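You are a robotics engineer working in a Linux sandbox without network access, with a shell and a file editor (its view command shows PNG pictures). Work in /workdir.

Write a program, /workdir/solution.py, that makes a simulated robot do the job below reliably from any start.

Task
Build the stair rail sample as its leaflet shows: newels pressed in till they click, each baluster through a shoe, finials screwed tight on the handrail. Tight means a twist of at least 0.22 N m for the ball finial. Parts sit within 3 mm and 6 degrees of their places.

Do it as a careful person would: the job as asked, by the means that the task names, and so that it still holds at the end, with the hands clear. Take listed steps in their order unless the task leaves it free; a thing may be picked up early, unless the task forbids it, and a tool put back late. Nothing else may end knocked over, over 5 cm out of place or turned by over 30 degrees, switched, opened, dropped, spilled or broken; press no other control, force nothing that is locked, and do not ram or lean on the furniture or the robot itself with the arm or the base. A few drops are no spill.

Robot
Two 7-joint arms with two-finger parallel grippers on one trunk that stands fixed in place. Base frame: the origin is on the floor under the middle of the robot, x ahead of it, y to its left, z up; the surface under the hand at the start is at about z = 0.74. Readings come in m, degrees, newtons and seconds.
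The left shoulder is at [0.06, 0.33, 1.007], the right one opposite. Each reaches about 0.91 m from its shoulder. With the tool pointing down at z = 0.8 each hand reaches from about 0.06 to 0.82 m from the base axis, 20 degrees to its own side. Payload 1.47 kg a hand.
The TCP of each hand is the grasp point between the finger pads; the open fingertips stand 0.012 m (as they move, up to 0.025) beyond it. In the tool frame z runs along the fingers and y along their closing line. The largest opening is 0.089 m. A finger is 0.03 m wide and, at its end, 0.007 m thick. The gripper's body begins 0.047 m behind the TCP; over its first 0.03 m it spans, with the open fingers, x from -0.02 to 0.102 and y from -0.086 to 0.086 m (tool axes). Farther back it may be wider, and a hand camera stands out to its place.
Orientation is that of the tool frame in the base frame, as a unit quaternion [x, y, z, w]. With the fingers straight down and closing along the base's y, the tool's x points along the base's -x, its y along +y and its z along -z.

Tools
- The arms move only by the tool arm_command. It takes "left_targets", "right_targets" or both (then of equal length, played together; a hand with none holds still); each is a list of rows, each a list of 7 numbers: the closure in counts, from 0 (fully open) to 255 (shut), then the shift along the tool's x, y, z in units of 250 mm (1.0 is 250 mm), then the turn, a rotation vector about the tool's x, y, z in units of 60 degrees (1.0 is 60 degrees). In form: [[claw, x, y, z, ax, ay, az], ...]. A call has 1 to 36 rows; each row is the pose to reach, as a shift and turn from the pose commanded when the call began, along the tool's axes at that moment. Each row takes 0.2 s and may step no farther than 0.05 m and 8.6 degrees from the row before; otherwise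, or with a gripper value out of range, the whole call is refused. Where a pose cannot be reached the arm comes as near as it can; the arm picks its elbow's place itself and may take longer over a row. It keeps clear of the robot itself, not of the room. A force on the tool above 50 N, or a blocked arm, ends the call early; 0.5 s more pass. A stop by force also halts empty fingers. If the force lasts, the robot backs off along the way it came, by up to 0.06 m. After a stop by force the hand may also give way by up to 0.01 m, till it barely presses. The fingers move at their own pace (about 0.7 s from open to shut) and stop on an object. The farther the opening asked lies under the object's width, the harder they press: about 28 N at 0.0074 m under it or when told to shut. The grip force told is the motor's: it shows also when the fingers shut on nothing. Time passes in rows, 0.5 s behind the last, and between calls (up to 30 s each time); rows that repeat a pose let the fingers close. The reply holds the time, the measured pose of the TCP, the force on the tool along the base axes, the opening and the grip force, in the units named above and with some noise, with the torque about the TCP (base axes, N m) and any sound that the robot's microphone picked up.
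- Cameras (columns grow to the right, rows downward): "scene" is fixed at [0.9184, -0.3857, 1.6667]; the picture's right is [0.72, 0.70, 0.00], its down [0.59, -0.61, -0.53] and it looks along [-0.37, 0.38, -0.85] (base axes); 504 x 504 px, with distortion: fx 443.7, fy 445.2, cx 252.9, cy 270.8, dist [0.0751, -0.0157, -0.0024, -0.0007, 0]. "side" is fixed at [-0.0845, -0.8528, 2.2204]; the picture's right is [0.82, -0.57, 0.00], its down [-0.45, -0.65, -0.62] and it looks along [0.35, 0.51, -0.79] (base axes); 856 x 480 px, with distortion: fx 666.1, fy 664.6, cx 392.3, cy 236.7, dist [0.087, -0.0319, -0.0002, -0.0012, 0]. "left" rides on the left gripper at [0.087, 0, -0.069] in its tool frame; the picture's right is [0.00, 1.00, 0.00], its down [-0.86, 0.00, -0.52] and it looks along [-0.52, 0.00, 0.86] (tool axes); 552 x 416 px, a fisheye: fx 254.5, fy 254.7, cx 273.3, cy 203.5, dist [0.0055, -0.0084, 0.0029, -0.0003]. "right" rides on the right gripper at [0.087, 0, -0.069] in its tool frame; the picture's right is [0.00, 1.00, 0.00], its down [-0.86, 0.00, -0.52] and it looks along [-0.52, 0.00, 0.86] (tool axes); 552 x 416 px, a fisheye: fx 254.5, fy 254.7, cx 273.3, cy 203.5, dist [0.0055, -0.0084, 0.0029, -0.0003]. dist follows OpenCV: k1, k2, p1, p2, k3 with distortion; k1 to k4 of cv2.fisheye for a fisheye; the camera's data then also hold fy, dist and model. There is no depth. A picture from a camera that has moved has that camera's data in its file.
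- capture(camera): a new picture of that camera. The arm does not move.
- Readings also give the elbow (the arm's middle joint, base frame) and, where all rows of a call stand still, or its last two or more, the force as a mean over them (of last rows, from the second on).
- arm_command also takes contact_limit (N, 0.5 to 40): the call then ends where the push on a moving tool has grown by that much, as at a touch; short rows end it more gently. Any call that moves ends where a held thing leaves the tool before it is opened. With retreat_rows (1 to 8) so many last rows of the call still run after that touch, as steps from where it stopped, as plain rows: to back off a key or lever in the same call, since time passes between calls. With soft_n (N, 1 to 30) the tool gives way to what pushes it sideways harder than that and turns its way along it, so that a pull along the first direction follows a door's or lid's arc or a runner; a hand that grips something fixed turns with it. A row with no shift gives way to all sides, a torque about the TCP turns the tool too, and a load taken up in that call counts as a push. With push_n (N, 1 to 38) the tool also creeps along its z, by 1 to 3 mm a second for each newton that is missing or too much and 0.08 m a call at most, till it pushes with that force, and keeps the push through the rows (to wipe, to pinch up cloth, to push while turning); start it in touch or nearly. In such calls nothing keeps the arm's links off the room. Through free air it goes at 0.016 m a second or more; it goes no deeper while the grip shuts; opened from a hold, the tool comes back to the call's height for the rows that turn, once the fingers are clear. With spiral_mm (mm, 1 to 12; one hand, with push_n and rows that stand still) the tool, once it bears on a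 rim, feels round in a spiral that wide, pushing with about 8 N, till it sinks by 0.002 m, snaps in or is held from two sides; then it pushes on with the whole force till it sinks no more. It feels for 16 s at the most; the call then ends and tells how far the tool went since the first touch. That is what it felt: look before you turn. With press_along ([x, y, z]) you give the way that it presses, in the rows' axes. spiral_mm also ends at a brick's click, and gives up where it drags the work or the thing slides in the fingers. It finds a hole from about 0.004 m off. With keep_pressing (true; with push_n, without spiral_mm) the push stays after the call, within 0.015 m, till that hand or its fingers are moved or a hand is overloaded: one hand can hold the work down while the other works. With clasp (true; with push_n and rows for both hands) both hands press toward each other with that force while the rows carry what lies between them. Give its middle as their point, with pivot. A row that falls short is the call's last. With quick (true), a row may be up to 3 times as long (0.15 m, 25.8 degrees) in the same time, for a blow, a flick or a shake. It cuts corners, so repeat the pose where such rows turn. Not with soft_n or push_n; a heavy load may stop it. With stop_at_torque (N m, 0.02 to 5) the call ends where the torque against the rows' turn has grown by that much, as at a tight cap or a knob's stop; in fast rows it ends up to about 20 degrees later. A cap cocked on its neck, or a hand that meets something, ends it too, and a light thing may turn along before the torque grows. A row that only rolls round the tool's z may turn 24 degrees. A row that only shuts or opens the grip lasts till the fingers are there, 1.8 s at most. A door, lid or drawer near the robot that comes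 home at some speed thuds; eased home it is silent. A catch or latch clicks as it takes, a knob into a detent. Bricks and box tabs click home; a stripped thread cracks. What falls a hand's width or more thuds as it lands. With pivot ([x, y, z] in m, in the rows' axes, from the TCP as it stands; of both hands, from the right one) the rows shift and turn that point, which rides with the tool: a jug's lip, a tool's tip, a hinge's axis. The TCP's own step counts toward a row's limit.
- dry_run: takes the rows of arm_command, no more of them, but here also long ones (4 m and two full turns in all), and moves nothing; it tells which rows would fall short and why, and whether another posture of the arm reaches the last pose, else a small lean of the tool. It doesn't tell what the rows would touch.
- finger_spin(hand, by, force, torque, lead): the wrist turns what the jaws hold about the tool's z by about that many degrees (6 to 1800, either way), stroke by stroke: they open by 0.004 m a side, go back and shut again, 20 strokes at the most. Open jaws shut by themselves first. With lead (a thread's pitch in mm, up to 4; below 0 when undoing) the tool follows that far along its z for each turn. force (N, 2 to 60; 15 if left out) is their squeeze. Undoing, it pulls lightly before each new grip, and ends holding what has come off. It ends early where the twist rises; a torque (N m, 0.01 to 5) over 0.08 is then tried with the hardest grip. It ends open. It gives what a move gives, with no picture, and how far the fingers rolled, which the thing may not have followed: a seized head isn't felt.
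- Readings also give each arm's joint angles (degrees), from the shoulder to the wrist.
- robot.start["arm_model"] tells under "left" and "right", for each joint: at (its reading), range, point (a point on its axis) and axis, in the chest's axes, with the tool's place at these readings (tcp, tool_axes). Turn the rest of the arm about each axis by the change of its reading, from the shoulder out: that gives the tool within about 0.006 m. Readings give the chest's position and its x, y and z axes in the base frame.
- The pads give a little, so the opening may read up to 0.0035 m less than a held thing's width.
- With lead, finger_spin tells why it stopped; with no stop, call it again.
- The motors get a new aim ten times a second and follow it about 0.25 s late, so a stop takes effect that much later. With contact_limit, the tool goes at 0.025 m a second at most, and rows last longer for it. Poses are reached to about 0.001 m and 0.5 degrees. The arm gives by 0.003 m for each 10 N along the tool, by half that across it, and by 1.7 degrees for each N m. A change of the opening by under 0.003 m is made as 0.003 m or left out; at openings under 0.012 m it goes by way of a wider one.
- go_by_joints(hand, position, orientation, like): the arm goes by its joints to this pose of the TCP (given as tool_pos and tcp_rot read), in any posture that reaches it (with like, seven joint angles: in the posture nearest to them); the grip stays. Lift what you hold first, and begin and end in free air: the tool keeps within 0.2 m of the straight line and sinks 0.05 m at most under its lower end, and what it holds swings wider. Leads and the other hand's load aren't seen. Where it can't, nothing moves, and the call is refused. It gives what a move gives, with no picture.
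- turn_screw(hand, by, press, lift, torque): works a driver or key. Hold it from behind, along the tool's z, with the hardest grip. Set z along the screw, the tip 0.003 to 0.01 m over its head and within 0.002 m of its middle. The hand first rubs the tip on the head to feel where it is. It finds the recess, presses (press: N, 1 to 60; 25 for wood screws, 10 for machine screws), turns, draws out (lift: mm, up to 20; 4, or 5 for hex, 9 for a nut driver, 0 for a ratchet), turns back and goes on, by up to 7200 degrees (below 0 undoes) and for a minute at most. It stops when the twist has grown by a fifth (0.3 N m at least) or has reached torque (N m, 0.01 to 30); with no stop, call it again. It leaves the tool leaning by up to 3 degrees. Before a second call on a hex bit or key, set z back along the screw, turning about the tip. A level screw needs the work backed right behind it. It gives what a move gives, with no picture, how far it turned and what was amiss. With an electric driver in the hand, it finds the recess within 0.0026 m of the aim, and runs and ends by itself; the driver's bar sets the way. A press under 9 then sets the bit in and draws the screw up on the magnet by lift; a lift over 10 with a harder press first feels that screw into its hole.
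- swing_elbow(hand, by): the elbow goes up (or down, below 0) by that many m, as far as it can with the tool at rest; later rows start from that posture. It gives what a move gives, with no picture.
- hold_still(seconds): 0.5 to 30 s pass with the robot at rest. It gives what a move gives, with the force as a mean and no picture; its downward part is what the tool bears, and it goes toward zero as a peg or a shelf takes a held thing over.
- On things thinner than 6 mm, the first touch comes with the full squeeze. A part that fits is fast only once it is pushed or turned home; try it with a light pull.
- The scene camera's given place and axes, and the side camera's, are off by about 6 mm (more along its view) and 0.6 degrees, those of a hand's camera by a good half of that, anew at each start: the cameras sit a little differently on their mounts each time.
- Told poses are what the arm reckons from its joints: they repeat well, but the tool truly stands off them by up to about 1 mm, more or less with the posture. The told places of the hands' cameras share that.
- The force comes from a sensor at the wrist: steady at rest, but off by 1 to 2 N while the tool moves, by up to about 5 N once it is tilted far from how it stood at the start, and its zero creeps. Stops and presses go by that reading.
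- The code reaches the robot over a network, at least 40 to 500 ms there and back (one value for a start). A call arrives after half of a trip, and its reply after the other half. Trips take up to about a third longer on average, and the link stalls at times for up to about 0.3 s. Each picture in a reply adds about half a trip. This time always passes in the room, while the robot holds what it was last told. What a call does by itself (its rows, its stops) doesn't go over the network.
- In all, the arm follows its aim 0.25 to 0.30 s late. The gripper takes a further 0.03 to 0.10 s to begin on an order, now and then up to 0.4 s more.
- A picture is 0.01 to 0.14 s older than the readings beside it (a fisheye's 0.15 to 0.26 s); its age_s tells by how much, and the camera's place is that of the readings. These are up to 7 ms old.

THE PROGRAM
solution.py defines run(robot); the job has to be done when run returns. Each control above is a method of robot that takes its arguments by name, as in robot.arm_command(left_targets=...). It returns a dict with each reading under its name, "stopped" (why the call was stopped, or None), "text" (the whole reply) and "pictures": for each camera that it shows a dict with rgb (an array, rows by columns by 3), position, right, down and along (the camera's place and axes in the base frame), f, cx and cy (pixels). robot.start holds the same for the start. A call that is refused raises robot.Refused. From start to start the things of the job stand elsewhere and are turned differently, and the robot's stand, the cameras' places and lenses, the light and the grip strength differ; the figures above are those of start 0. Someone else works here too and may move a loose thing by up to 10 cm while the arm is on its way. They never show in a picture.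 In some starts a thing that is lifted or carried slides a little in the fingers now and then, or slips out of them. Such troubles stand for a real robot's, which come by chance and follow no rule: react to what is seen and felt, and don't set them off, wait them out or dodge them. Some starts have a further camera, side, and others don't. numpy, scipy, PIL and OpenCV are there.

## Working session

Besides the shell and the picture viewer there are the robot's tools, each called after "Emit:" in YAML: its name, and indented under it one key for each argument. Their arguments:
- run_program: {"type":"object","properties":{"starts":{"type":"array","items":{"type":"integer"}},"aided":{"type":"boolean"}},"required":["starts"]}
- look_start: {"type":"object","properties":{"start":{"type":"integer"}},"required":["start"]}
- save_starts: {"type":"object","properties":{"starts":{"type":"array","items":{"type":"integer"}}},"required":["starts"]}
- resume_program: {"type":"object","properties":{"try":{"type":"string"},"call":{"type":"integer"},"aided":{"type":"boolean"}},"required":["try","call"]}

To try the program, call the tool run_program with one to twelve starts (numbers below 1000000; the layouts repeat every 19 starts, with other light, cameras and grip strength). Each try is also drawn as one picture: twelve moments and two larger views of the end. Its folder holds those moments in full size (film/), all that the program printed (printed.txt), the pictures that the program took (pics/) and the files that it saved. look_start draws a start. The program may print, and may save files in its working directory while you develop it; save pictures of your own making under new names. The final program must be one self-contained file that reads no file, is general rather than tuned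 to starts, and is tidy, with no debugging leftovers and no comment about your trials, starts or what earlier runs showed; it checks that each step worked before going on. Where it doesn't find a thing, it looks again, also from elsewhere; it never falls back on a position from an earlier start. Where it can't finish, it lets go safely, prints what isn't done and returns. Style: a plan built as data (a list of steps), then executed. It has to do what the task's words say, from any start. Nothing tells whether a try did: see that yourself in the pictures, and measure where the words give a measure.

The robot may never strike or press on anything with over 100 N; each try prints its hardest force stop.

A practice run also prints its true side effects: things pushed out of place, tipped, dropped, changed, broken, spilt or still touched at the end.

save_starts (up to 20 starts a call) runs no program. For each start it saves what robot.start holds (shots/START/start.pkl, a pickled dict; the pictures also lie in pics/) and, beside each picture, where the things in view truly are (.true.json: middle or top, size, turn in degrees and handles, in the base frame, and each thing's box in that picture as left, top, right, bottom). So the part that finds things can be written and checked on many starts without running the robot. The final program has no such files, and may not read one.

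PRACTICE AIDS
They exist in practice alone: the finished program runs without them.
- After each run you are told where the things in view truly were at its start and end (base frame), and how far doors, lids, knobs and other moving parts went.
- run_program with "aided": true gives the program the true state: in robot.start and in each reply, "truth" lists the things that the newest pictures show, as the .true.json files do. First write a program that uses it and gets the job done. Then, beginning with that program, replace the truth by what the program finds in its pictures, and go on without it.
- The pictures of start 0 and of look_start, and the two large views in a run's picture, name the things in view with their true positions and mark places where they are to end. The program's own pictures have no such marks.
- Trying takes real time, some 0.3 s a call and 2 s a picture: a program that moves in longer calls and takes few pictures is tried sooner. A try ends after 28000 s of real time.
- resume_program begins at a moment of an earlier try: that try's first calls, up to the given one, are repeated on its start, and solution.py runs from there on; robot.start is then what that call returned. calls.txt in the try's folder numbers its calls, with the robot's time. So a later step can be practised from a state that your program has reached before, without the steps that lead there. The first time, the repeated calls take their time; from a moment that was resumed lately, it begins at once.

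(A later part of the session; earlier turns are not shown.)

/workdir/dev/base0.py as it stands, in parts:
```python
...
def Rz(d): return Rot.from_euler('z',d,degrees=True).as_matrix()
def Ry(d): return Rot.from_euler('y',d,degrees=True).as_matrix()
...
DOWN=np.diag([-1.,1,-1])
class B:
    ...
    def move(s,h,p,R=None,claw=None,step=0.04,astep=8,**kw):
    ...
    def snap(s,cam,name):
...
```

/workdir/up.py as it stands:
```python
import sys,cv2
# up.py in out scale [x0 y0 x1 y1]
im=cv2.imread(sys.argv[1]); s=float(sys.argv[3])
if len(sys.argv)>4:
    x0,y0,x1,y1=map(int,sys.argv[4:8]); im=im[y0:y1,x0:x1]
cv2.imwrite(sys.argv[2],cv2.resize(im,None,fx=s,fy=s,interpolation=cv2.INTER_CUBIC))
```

```bash
cd /workdir; ls -R runs/002_start0 | head -50; cut -c1-900 runs/002_start0/printed.txt; cat runs/002_start0/calls.txt | cut -c1-200; python3 up.py runs/002_start0/leaf0.png v/a.png 2.5;python3 up.py runs/002_start0/leaf1.png v/b.png 2.5
```

```text
runs/002_start0:
calls.txt
film
film.png
leaf0.pkl
leaf0.png
leaf1.pkl
leaf1.png
pics
printed.txt
solution.py

runs/002_start0/film:
00_0s.png
01_0s.png
02_0s.png
03_5s.png
04_5s.png
05_5s.png
06_5s.png
07_5s.png
08_5s.png
09_9s.png
10_9s.png
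11_9s.png

runs/002_start0/pics:
000_left.json
000_left.png
000_right.json
000_right.png
000_scene.json
000_scene.png
000_side.json
000_side.png
002_left.json
002_left.png
003_left.json
003_left.png
006_left.json
006_left.png
['Refused', 'start']
dict_keys(['stopped', 'text', 'time_s', 'left_tool_pos', 'left_tcp_rot', 'left_force', 'left_wrist_torque', 'left_grip_width', 'left_finger_force', 'left_joint angles', 'left_elbow', 'right_tool_pos', 'right_tcp_rot', 'right_force', 'right_wrist_torque', 'right_grip_width', 'right_finger_force', 'right_joint angles', 'right_elbow', 'chest position', 'chest axes', 'truth', 'pictures', 'arm_model'])
[[-0.8660254  0.         0.5      ]
 [ 0.         1.         0.       ]
 [-0.5        0.        -0.8660254]]
move left [0.62 0.15 1.02] err [0.4 0.2 0.4] [ 0.08 -0.02  0.14] None [] J [35.5, 3.1, -15.7, 115.4, -16.4, 34.3, -148.5] t 1.9 4.65
time_s: 1.9
left_tool_pos: [0.6204, 0.1502, 1.0204]
left_tcp_rot: [-0.001, 0.966, 0.001, 0.259]
left_force: [0.5, -0.3, 0.3]
left_wrist_torque: [0.02, 0.08, 0.02]
left_grip_width: 0.0889
left_finger_force: 0.0
left_joint angles: [35.5, 3.1, -15.7, 115.4, -16.4, 34.3, -148.5]
left_elbow: [0.122, 0.3032, 1.2971]
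right_tool_pos: [0.4253, -0.181, 1.0406]
right_tcp_rot: [0.0, 1.0, 0.0, 0.0]
right_force: [0.0, 0.0, -0.2]
right_wrist_torque: [0.01, 0.01, 0.0]
right_grip_width: 0.0889
right_finger_force: 0.1
right_joint angles: [81.7, -27.2, -48.7, 120.8, -20.4, 78.7, -139.5]
right_elbow: [0.0841, -0.4381, 1.2841]
left joints allow a turn about the tool's z of: [20.0, -320.0]
chest position: [-0.0001, 0.0, 1.0069]
chest axes: [[1.0, 0.0, 0.0], [0.0, 1.0, 0.0], [0.0, 0.0, 1.0]]
dict_keys(['stopped', 'text', 'time_s', 'left_tool_pos', 'left_tcp_rot', 'left_force', 'left_wrist_torque', 'left_grip_width', 'left_finger_force', 'left_joint angles', 'left_elbow', 'right_tool_pos', 'right_tcp_rot', 'right_force', 'right_wrist_torque', 'right_grip_width', 'right_finger_force', 'right_joint angles', 'right_elbow', "left joints allow a turn about the tool's z of", 'chest position', 'chest axes', 'truth', 'pictures'])
<class 'dict'>
snap leaf0 2.15
taken
dict_keys(['stopped', 'text', 'taken', 'truth', 'pictures'])
move left [0.72 0.15 0.98] err [-0.6  0.   0.3] [-0.03 -0.13  0.11] None [] J [28.6, 23.2, -13.5, 96.4, -6.5, 32.3, -157.7] t 5.1 6.0
snap leaf1 2.73
{'stopped': None, 'text': 'left hand would fall short: row 1, 2 (row 1: joint 7 at its end (1 is at the shoulder); short by 0.0 m and 68.0 degrees; no clear posture reaches the last pose from here)', 'left hand would fall short': 'row 1, 2 (row 1: joint 7 at its end (1 is at the shoulder); short by 0.0 m and 68.0 degrees; no clear posture reaches the last pose from here)', 'truth': [{'name': 'oak sample base', 'centre': [0.557, 0.087, 0.763], 'size': [0.42, 0.118, 0.047], 'yaw': -88.0, 'tilt': 0, 'foot_top_z': [0.74, 0.787]}, {'name': 'oak shoe rail', 'centre': [0.709, 0.122, 0.748], 'size': [0.274, 0.046, 0.016], 'yaw': 73.0, 'tilt': 0, 'foot_top_z':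 [0.74, 0.756]}, {'name': 'iron shoe', 'centre': [0.711, -0.08, 0.751], 'size': [0.032, 0.032, 0.022], 'yaw': 158.0, 'tilt': 0, 'foot_top_z': [0.74, 0.762]}, {'name': 'twisted baluster', 'centre': [0.546, -0.231, 0.843], 'size': [0.016, 0.01
move left [0.5  0.15 1.02] err [ 0.7  0.2 -1. ] [-0.11  0.   -0.23] None [] J [29.6, -0.4, -7.5, 108.8, 0.0, 71.6, -158.0] t 8.6 6.54
1 1.9 s arm_command
2 2.2 s capture
3 2.6 s capture
4 5.1 s arm_command
5 5.4 s capture
6 5.8 s dry_run
7 8.6 s arm_command
```

View /workdir/v/b.png

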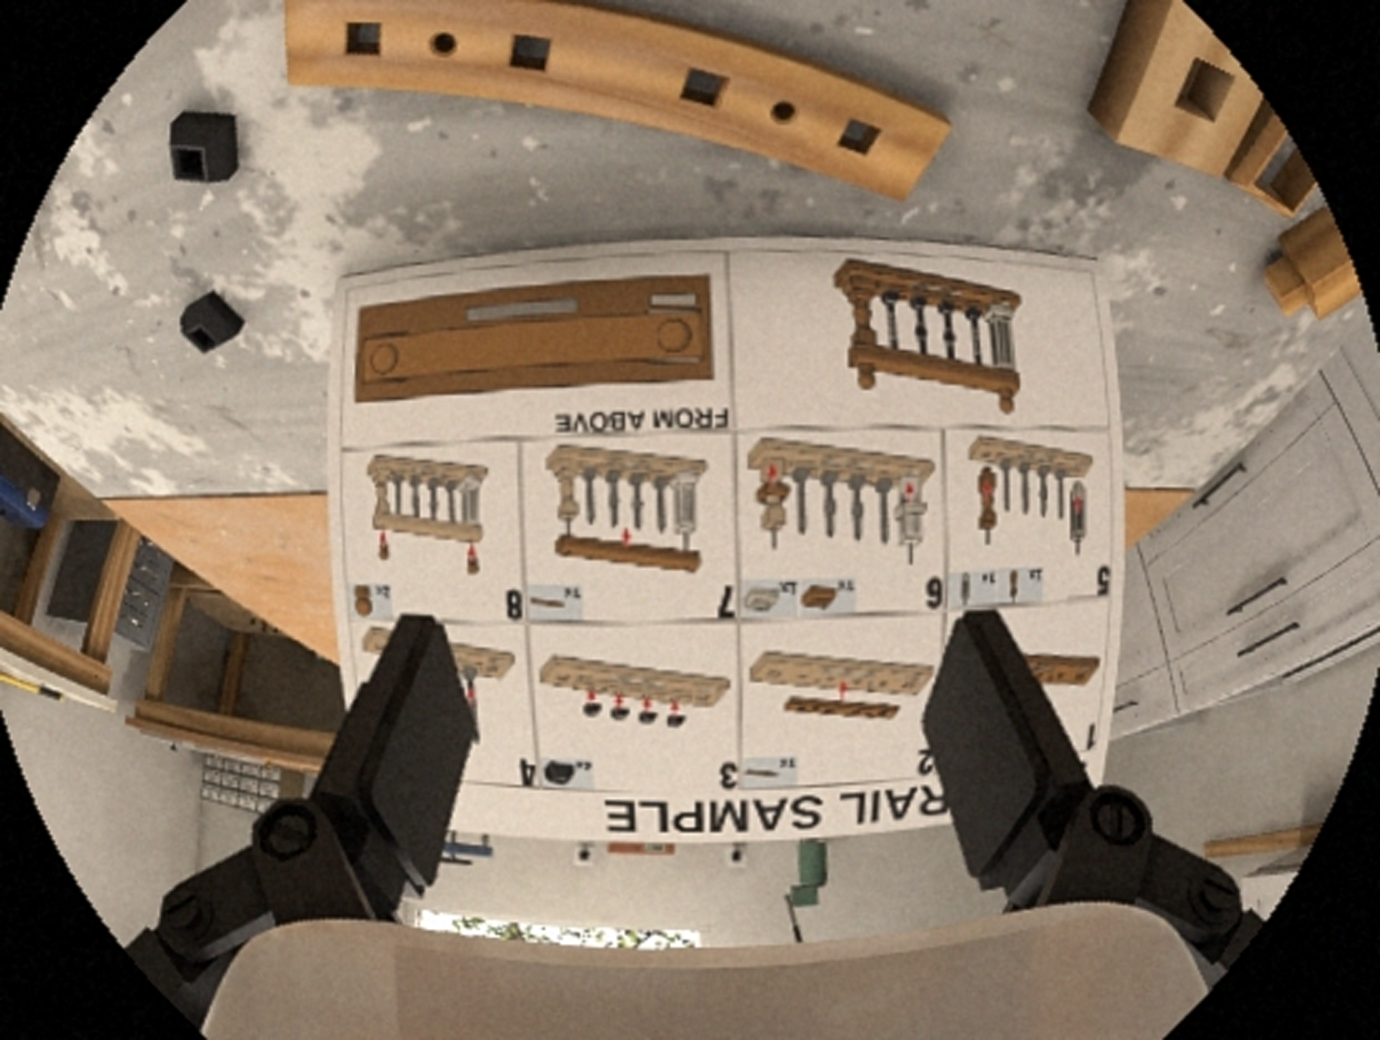

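View /workdir/runs/002_start0/film.png

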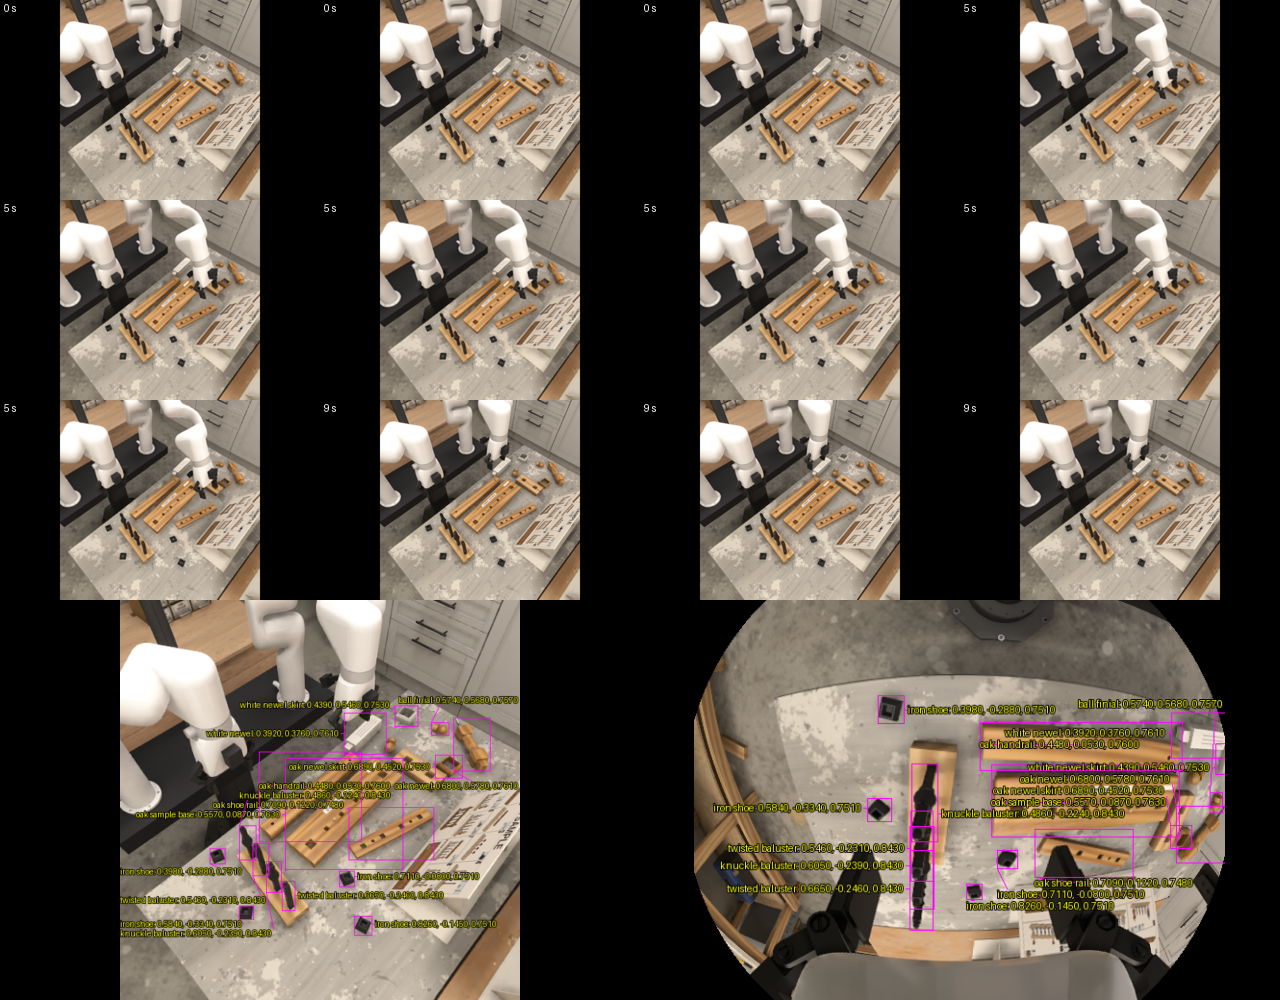

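```bash
cd /workdir; cat > dev/cam.py <<'E'
import numpy as np, cv2, pickle
class Cam:
    def __init__(s,p):
        s.rgb=p['rgb']; s.o=np.array(p['position'],float)
        M=np.array([p['right'],p['down'],p['along']],float)
        U,_,V=np.linalg.svd(M); s.M=U@V
        s.f=np.array([p['f'],p.get('fy',p['f'])]); s.c=np.array([p['cx'],p['cy']]); s.d=np.array(p.get('dist',[0]*5),float); s.fish=p.get('model')=='fisheye'
    def project(s,P):
        q=(np.asarray(P,float)-s.o)@s.M.T
        if s.fish:
            r=np.hypot(q[...,0],q[...,1])+1e-12; t=np.arctan2(r,q[...,2]); t2=t*t; k=s.d
            td=t*(1+t2*(k[0]+t2*(k[1]+t2*(k[2]+t2*k[3]))))
            return q[...,:2]*(td/r)[...,None]*s.f+s.c
        x=q[...,0]/q[...,2];y=q[...,1]/q[...,2];r2=x*x+y*y;k1,k2,p1,p2,k3=s.d
        g=1+r2*(k1+r2*(k2+r2*k3))
        return np.stack([x*g+2*p1*x*y+p2*(r2+2*x*x),y*g+p1*(r2+2*y*y)+2*p2*x*y],-1)*s.f+s.c
    def ray(s,uv):
        m=(np.asarray(uv,float)-s.c)/s.f
        if s.fish:
            td=np.linalg.norm(m,axis=-1)+1e-12;t=td.copy();k=s.d
            for _ in range(8):
                t2=t*t;t=td/(1+t2*(k[0]+t2*(k[1]+t2*(k[2]+t2*k[3]))))
            q=np.concatenate([m*(np.sin(t)/td)[...,None],np.cos(t)[...,None]],-1)
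        else:
            x,y=m[...,0].copy(),m[...,1].copy();k1,k2,p1,p2,k3=s.d
            for _ in range(10):
                r2=x*x+y*y;g=1+r2*(k1+r2*(k2+r2*k3))
                x,y=(m[...,0]-2*p1*x*y-p2*(r2+2*x*x))/g,(m[...,1]-p1*(r2+2*y*y)-2*p2*x*y)/g
            q=np.stack([x,y,np.ones_like(x)],-1);q/=np.linalg.norm(q,axis=-1,keepdims=True)
        return q@s.M
    def hit(s,uv,z):
        d=s.ray(uv);return s.o+d*((z-s.o[2])/d[...,2])[...,None]
    def plane(s,o,a,b,w,h,res):
        u=(np.arange(int(w/res))+.5)*res-w/2;v=(np.arange(int(h/res))+.5)*res-h/2
        P=np.array(o)+u[None,:,None]*np.array(a)+v[:,None,None]*np.array(b)
        uv=s.project(P).astype(np.float32)
        return cv2.remap(s.rgb,uv[...,0],uv[...,1],cv2.INTER_CUBIC)
def load(f): return Cam(pickle.load(open(f,'rb'))['pic'])
def tri(cams,uvs):
    A=np.zeros((3,3));b=np.zeros(3)
    for c,uv in zip(cams,uvs):
        d=c.ray(uv);Q=np.eye(3)-np.outer(d,d);A+=Q;b+=Q@c.o
    return np.linalg.solve(A,b)
E
python3 - <<'E'
import sys;sys.path.insert(0,'dev')
from cam import *
c=load('runs/002_start0/leaf1.pkl')
print(c.hit([338/2.5,275/2.5],0.74),c.hit([1105/2.5,255/2.5],0.74))
d=pickle.load(open('shots/0/start.pkl','rb'))
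s=Cam(d['pictures']['scene']);w=Cam(d['pictures']['side'])
print(tri([s,w],[(1100/2.5,940/2.5),(260+1146/4,40+428/4)]),tri([s,w],[(835/2.5,930/2.5),(260+930/4,40+778/4)]))
E
```

```text
[ 0.8104353 -0.0397409  0.74     ] [0.78578019 0.38386401 0.74      ]
[ 0.96554615 -0.03327805  0.99192825] [ 0.81865222 -0.03918003  0.73009916]
```

```bash
cd /workdir; cat dev/base0.py > solution.py; cat >> solution.py <<'E'
def view(b,h,target,dist,R,name):
    cam=np.array([0.087,0,-0.069]); ax=np.array([-0.515,0,0.857])
    ax=np.array([-0.38,0,0.925])
    p=np.array(target)-R@(cam+ax*dist)
    b.move(h,p,R); b.snap(h,name)
def run(robot):
    b=B(robot)
    R=DOWN@Ry(-35)
    n=0
    b.move('left',[0.62,0.15,1.02],R)
    for t in ([0.835,0.27,0.80],[0.84,0.07,0.80],[0.88,0.07,0.865],[0.87,0.27,0.865],[0.91,0.27,0.94],[0.92,0.07,0.94]):
        view(b,'left',t,0.165,R,f'leaf{n}'); n+=1
    b.move('left',[0.55,0.3,1.05],DOWN)
E
```

```text
(no output)
```

Emit:
run_program:
  starts: [0]

```text
start 0: the program ran to its end; ended at 21 s after 14 calls; force stops 0; side effects: none; picture: runs/003_start0/film.png
truly, at the start (base frame, m): oak sample base middle [0.557, 0.087, 0.763], turned -88.0 degrees; oak shoe rail middle [0.709, 0.122, 0.748], turned 73.0 degrees; iron shoe middle [0.711, -0.08, 0.751], turned 158.0 degrees; twisted baluster middle [0.546, -0.231, 0.843], turned -97.0 degrees; iron shoe middle [0.584, -0.334, 0.751], turned -137.0 degrees; knuckle baluster middle [0.486, -0.224, 0.843], turned -97.0 degrees; iron shoe middle [0.826, -0.145, 0.751], turned -75.0 degrees; knuckle baluster middle [0.605, -0.239, 0.843], turned -97.0 degrees; iron shoe middle [0.398, -0.288, 0.751], turned -18.0 degrees; twisted baluster middle [0.665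, -0.246, 0.843], turned -97.0 degrees; white newel skirt middle [0.439, 0.546, 0.753], turned 99.0 degrees; oak newel skirt middle [0.689, 0.452, 0.753], turned 173.0 degrees; oak handrail middle [0.448, 0.053, 0.76], turned -90.0 degrees; white newel middle [0.392, 0.376, 0.761], turned -85.0 degrees; oak newel middle [0.68, 0.578, 0.761], turned -35.0 degrees; ball finial middle [0.574, 0.568, 0.757], turned -167.0 degrees
truly, at the end (base frame, m): oak sample base middle [0.557, 0.087, 0.763], turned -88.0 degrees; oak shoe rail middle [0.709, 0.122, 0.748], turned 73.0 degrees; iron shoe middle [0.711, -0.08, 0.751], turned 158.0 degrees; twisted baluster middle [0.546, -0.231, 0.843], turned -97.0 degrees; iron shoe middle [0.584, -0.334, 0.751], turned -137.0 degrees; knuckle baluster middle [0.486, -0.224, 0.843], turned -97.0 degrees; iron shoe middle [0.826, -0.145, 0.751], turned -75.0 degrees; knuckle baluster middle [0.605, -0.239, 0.843], turned -97.0 degrees; iron shoe middle [0.398, -0.288, 0.751], turned -18.0 degrees; twisted baluster middle [0.665, -0.246, 0.843], turned -97.0 degrees; white newel skirt middle [0.439, 0.546, 0.753], turned 99.0 degrees; oak newel skirt middle [0.689, 0.452, 0.753], turned 173.0 degrees; oak handrail middle [0.448, 0.053, 0.76], turned -90.0 degrees; white newel middle [0.392, 0.376, 0.761], turned -85.0 degrees; oak newel middle [0.68, 0.578, 0.761], turned -35.0 degrees; ball finial middle [0.574, 0.568, 0.757], turned -167.0 degrees
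move left [0.62 0.15 1.02] err [-0.3  0.5  0. ] [-0.03 -0.02  0.11] None [] J [34.5, 1.3, -14.9, 119.9, -23.9, 27.5, -142.0] t 2.2 4.15
move left [0.8069 0.27   0.8824] err [ 0.9 -1.4  0.3] [-0.14 -0.02  0.07] None [] J [0.5, 40.9, 4.9, 87.5, -16.9, 17.4, -162.1] t 5.2 4.8
snap leaf0 2.05
move left [0.8119 0.07   0.8824] err [-0.2  2.3 -1.1] [-0.14 -0.02  0.07] None [] J [21.4, 51.6, -1.2, 67.5, -22.4, 29.6, -142.6] t 8.2 4.6
snap leaf1 1.52
move left [0.8519 0.07   0.9474] err [-0.9 -1.1 -0. ] [ 0.29  0.34 -0.15] None [] J [20.0, 64.1, 2.5, 34.6, -18.4, 49.7, -151.8] t 10.0 2.53
snap leaf2 1.75
move left [0.8419 0.27   0.9474] err [ 0.3 -1.5  0.6] [-0.15 -0.38 -0.29] None [] J [-0.2, 43.2, 7.1, 72.8, -13.5, 29.4, -167.0] t 12.4 3.79
snap leaf3 2.0
move left [0.8819 0.27   1.0224] err [ 0.5  1.5 -1.3] [ 0.29 -0.17  0.21] None [] J [2.0, 57.4, 8.0, 35.9, -12.2, 52.3, -171.1] t 15.0 3.97
snap leaf4 1.6
move left [0.8919 0.07   1.0224] err [-9.100e+00  1.672e+02  1.000e-01] [ 0.18 -0.06  0.18] None [] J [6.3, 64.8, 6.2, 21.9, -11.6, 58.8, -169.8] t 17.5 3.87
snap leaf5 2.33
move left [0.55 0.3  1.05] err [-0.3 -0.1 -0.6] [ 0.   -0.11 -0.23] None [] J [-26.6, 2.5, 30.8, 100.9, -1.3, 76.9, -175.7] t 21.1 6.25
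```

```bash
cd /workdir; python3 - <<'E'
import cv2,numpy as np
ims=[cv2.resize(cv2.imread(f'runs/003_start0/leaf{i}.png')[60:380,100:450][::-1,::-1],None,fx=2.4,fy=2.4,interpolation=cv2.INTER_CUBIC) for i in (4,2,3,1)]
cv2.imwrite('v/a.png',np.vstack([np.hstack(ims[:2]),np.hstack(ims[2:])]))
cv2.imwrite('v/b.png',cv2.resize(cv2.imread(f'runs/003_start0/leaf0.png')[100:330,150:400][::-1,::-1],None,fx=4,fy=4,interpolation=cv2.INTER_CUBIC))
E
```

```text
(no output)
```

View /workdir/v/a.png

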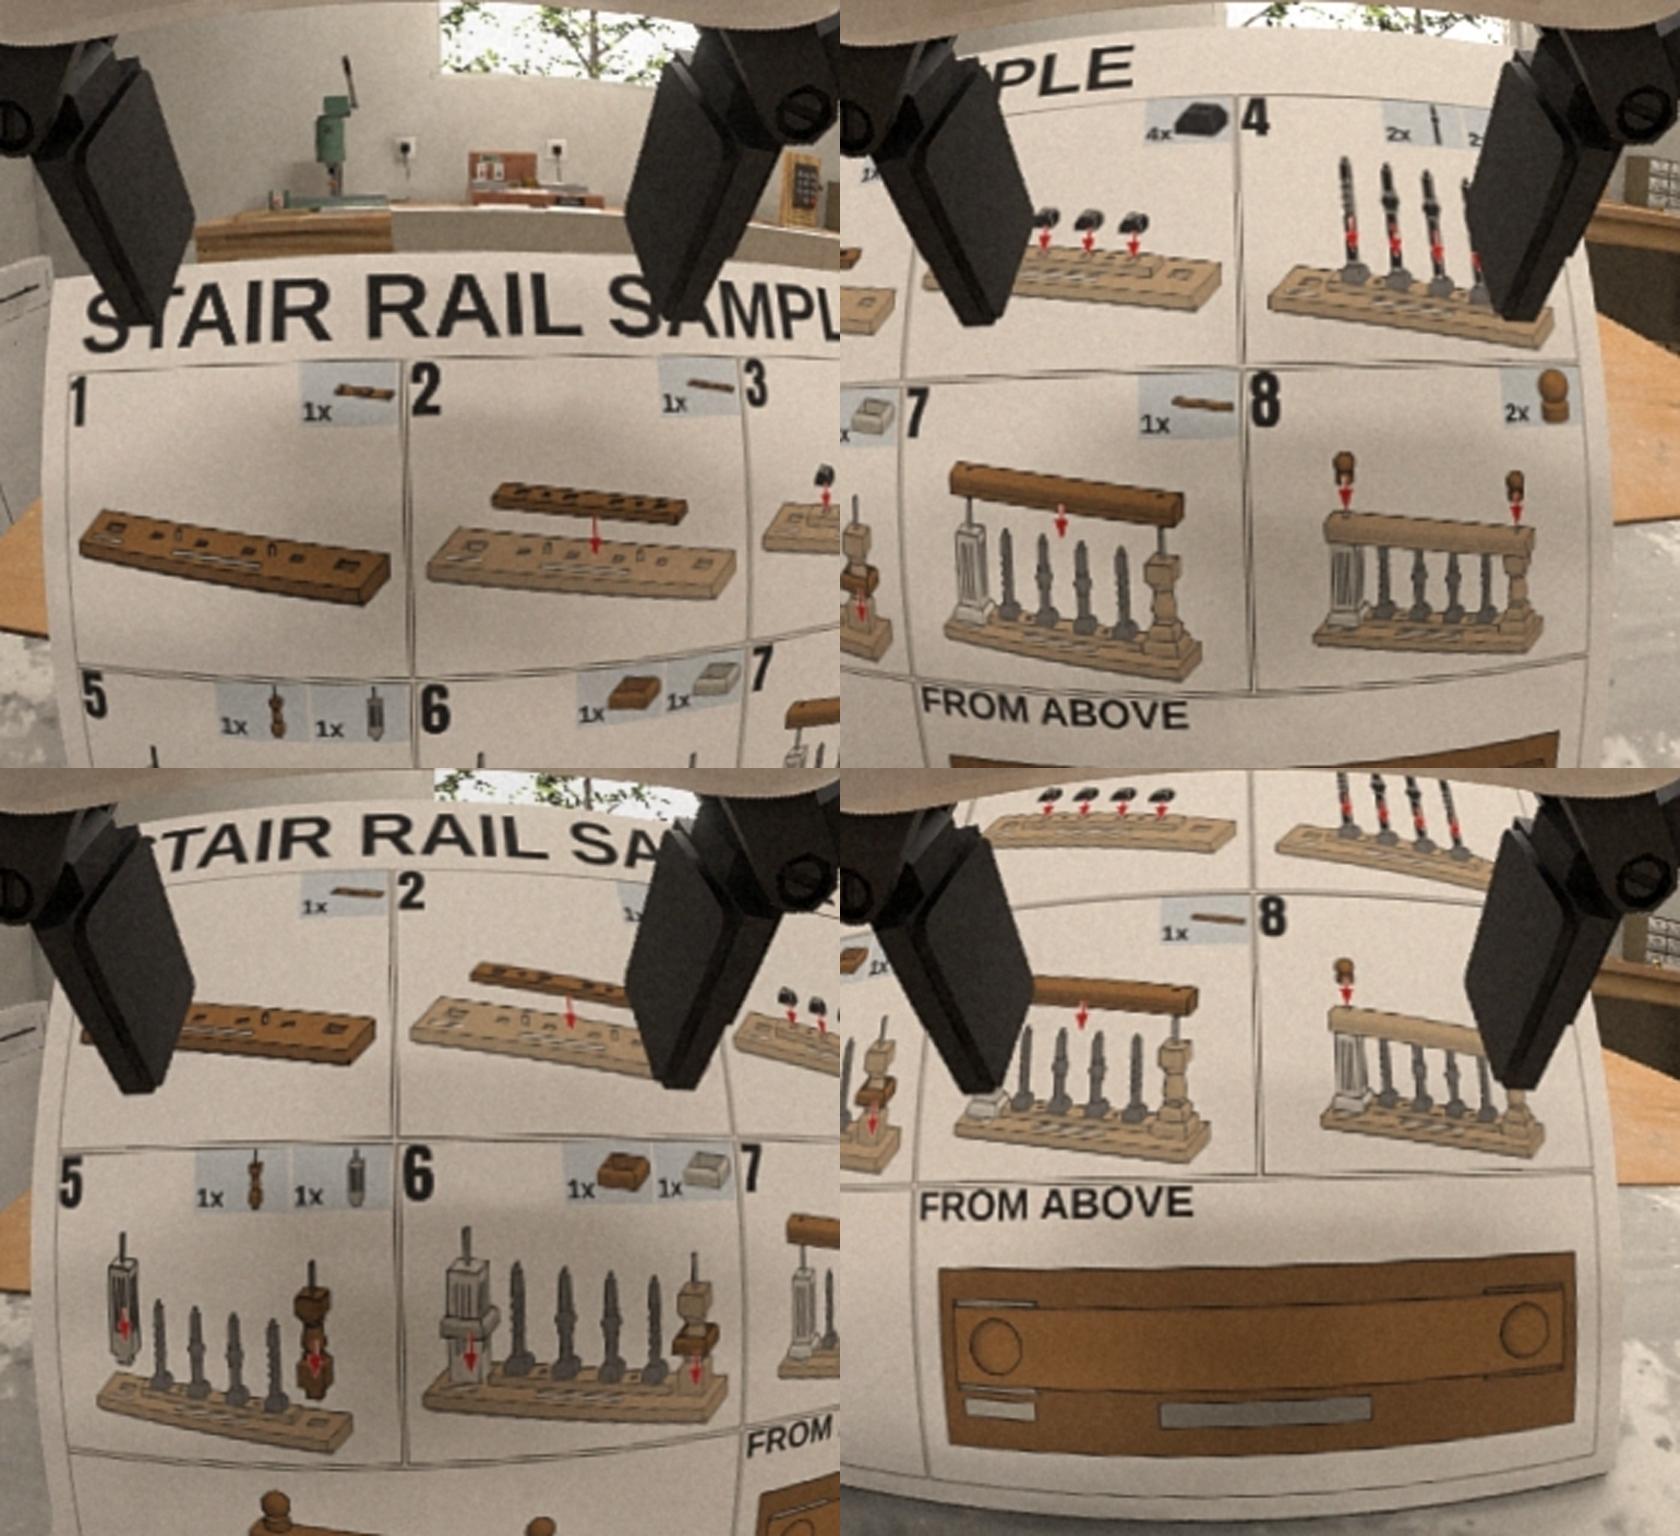

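View /workdir/v/b.png

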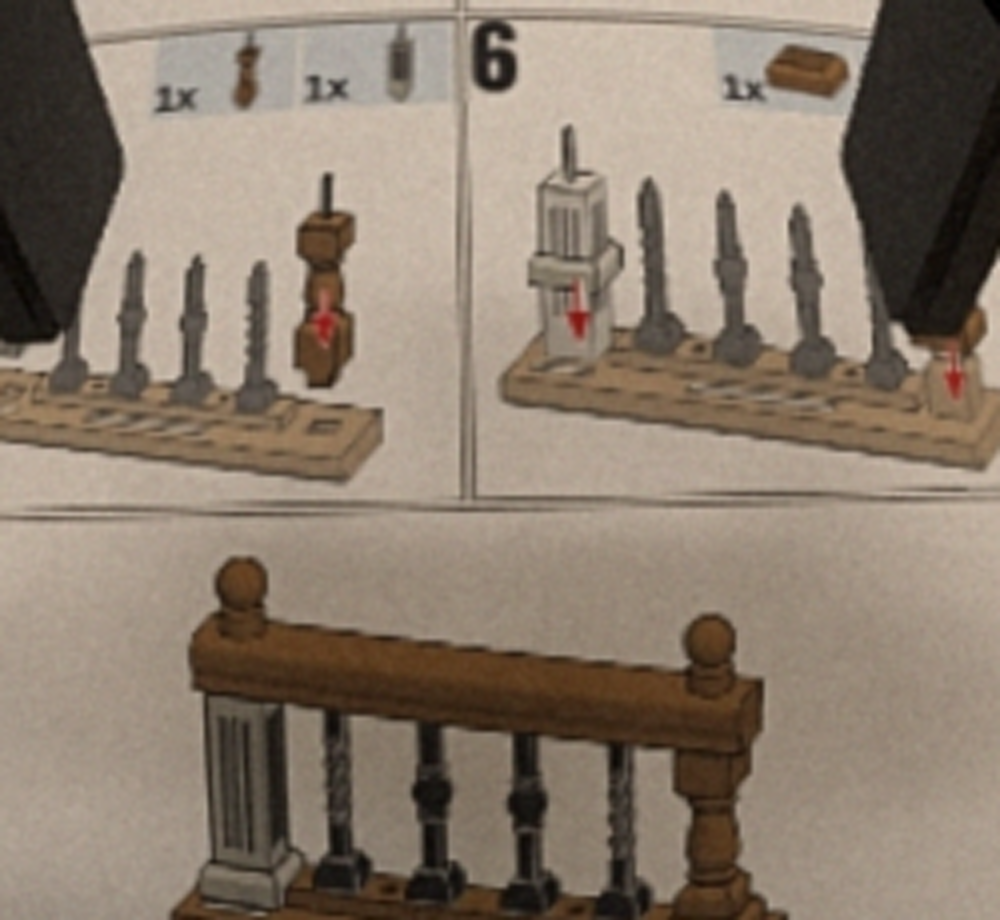

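```bash
cd /workdir; cat dev/base0.py > solution.py; cat >> solution.py <<'E'
def ori(yaw,tilt=0): return Rz(yaw)@DOWN@Ry(tilt)
def view(b,h,target,dist,R,name,zmin=0.0):
    cam=np.array([0.087,0,-0.069]); ax=np.array([-0.40,0,0.9165])
    p=np.array(target)-R@(cam+ax*dist)
    p[2]=max(p[2],zmin)
    b.move(h,p,R); b.snap(h,name)
def run(robot):
    t0=time.time(); print('wall',t0)
    b=B(robot)
    T={}
    for t in robot.start['truth']: T.setdefault(t['name'],[]).append(t)
    base=np.array(T['oak sample base'][0]['centre'])
    b.move('right',[0.40,-0.42,1.08],ori(-20))
    b.move('left',[0.50,0.22,1.05],ori(10)); b.snap('left','L0')
    for k,y in enumerate((70,130,190,250)):
        b.move('left',[0.50,0.22,1.05],ori(y)); b.snap('left',f'L{k+1}')
    b.move('left',[0.52,0.42,1.05],ori(190)); b.snap('left','L5')
    b.move('left',[0.66,0.42,1.05],ori(190)); b.snap('left','L6')
    b.move('left',[0.55,0.35,1.1],ori(180,20)); b.snap('left','L7')
    b.move('left',[0.35,0.45,1.1],ori(180,0))
    for k,y in enumerate((-20,-80,-140,-200,-260)):
        b.move('right',[0.50,-0.22,1.05],ori(y)); b.snap('right',f'R{k}')
    b.move('right',[0.55,-0.40,1.05],ori(-180)); b.snap('right','R5')
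    b.move('right',[0.55,-0.05,1.05],ori(-180)); b.snap('right','R6')
    b.move('right',[0.55,-0.05,0.90],ori(-180)); b.snap('right','R7')
    print('wall',time.time(),time.time()-t0)
E
```

```text
(no output)
```

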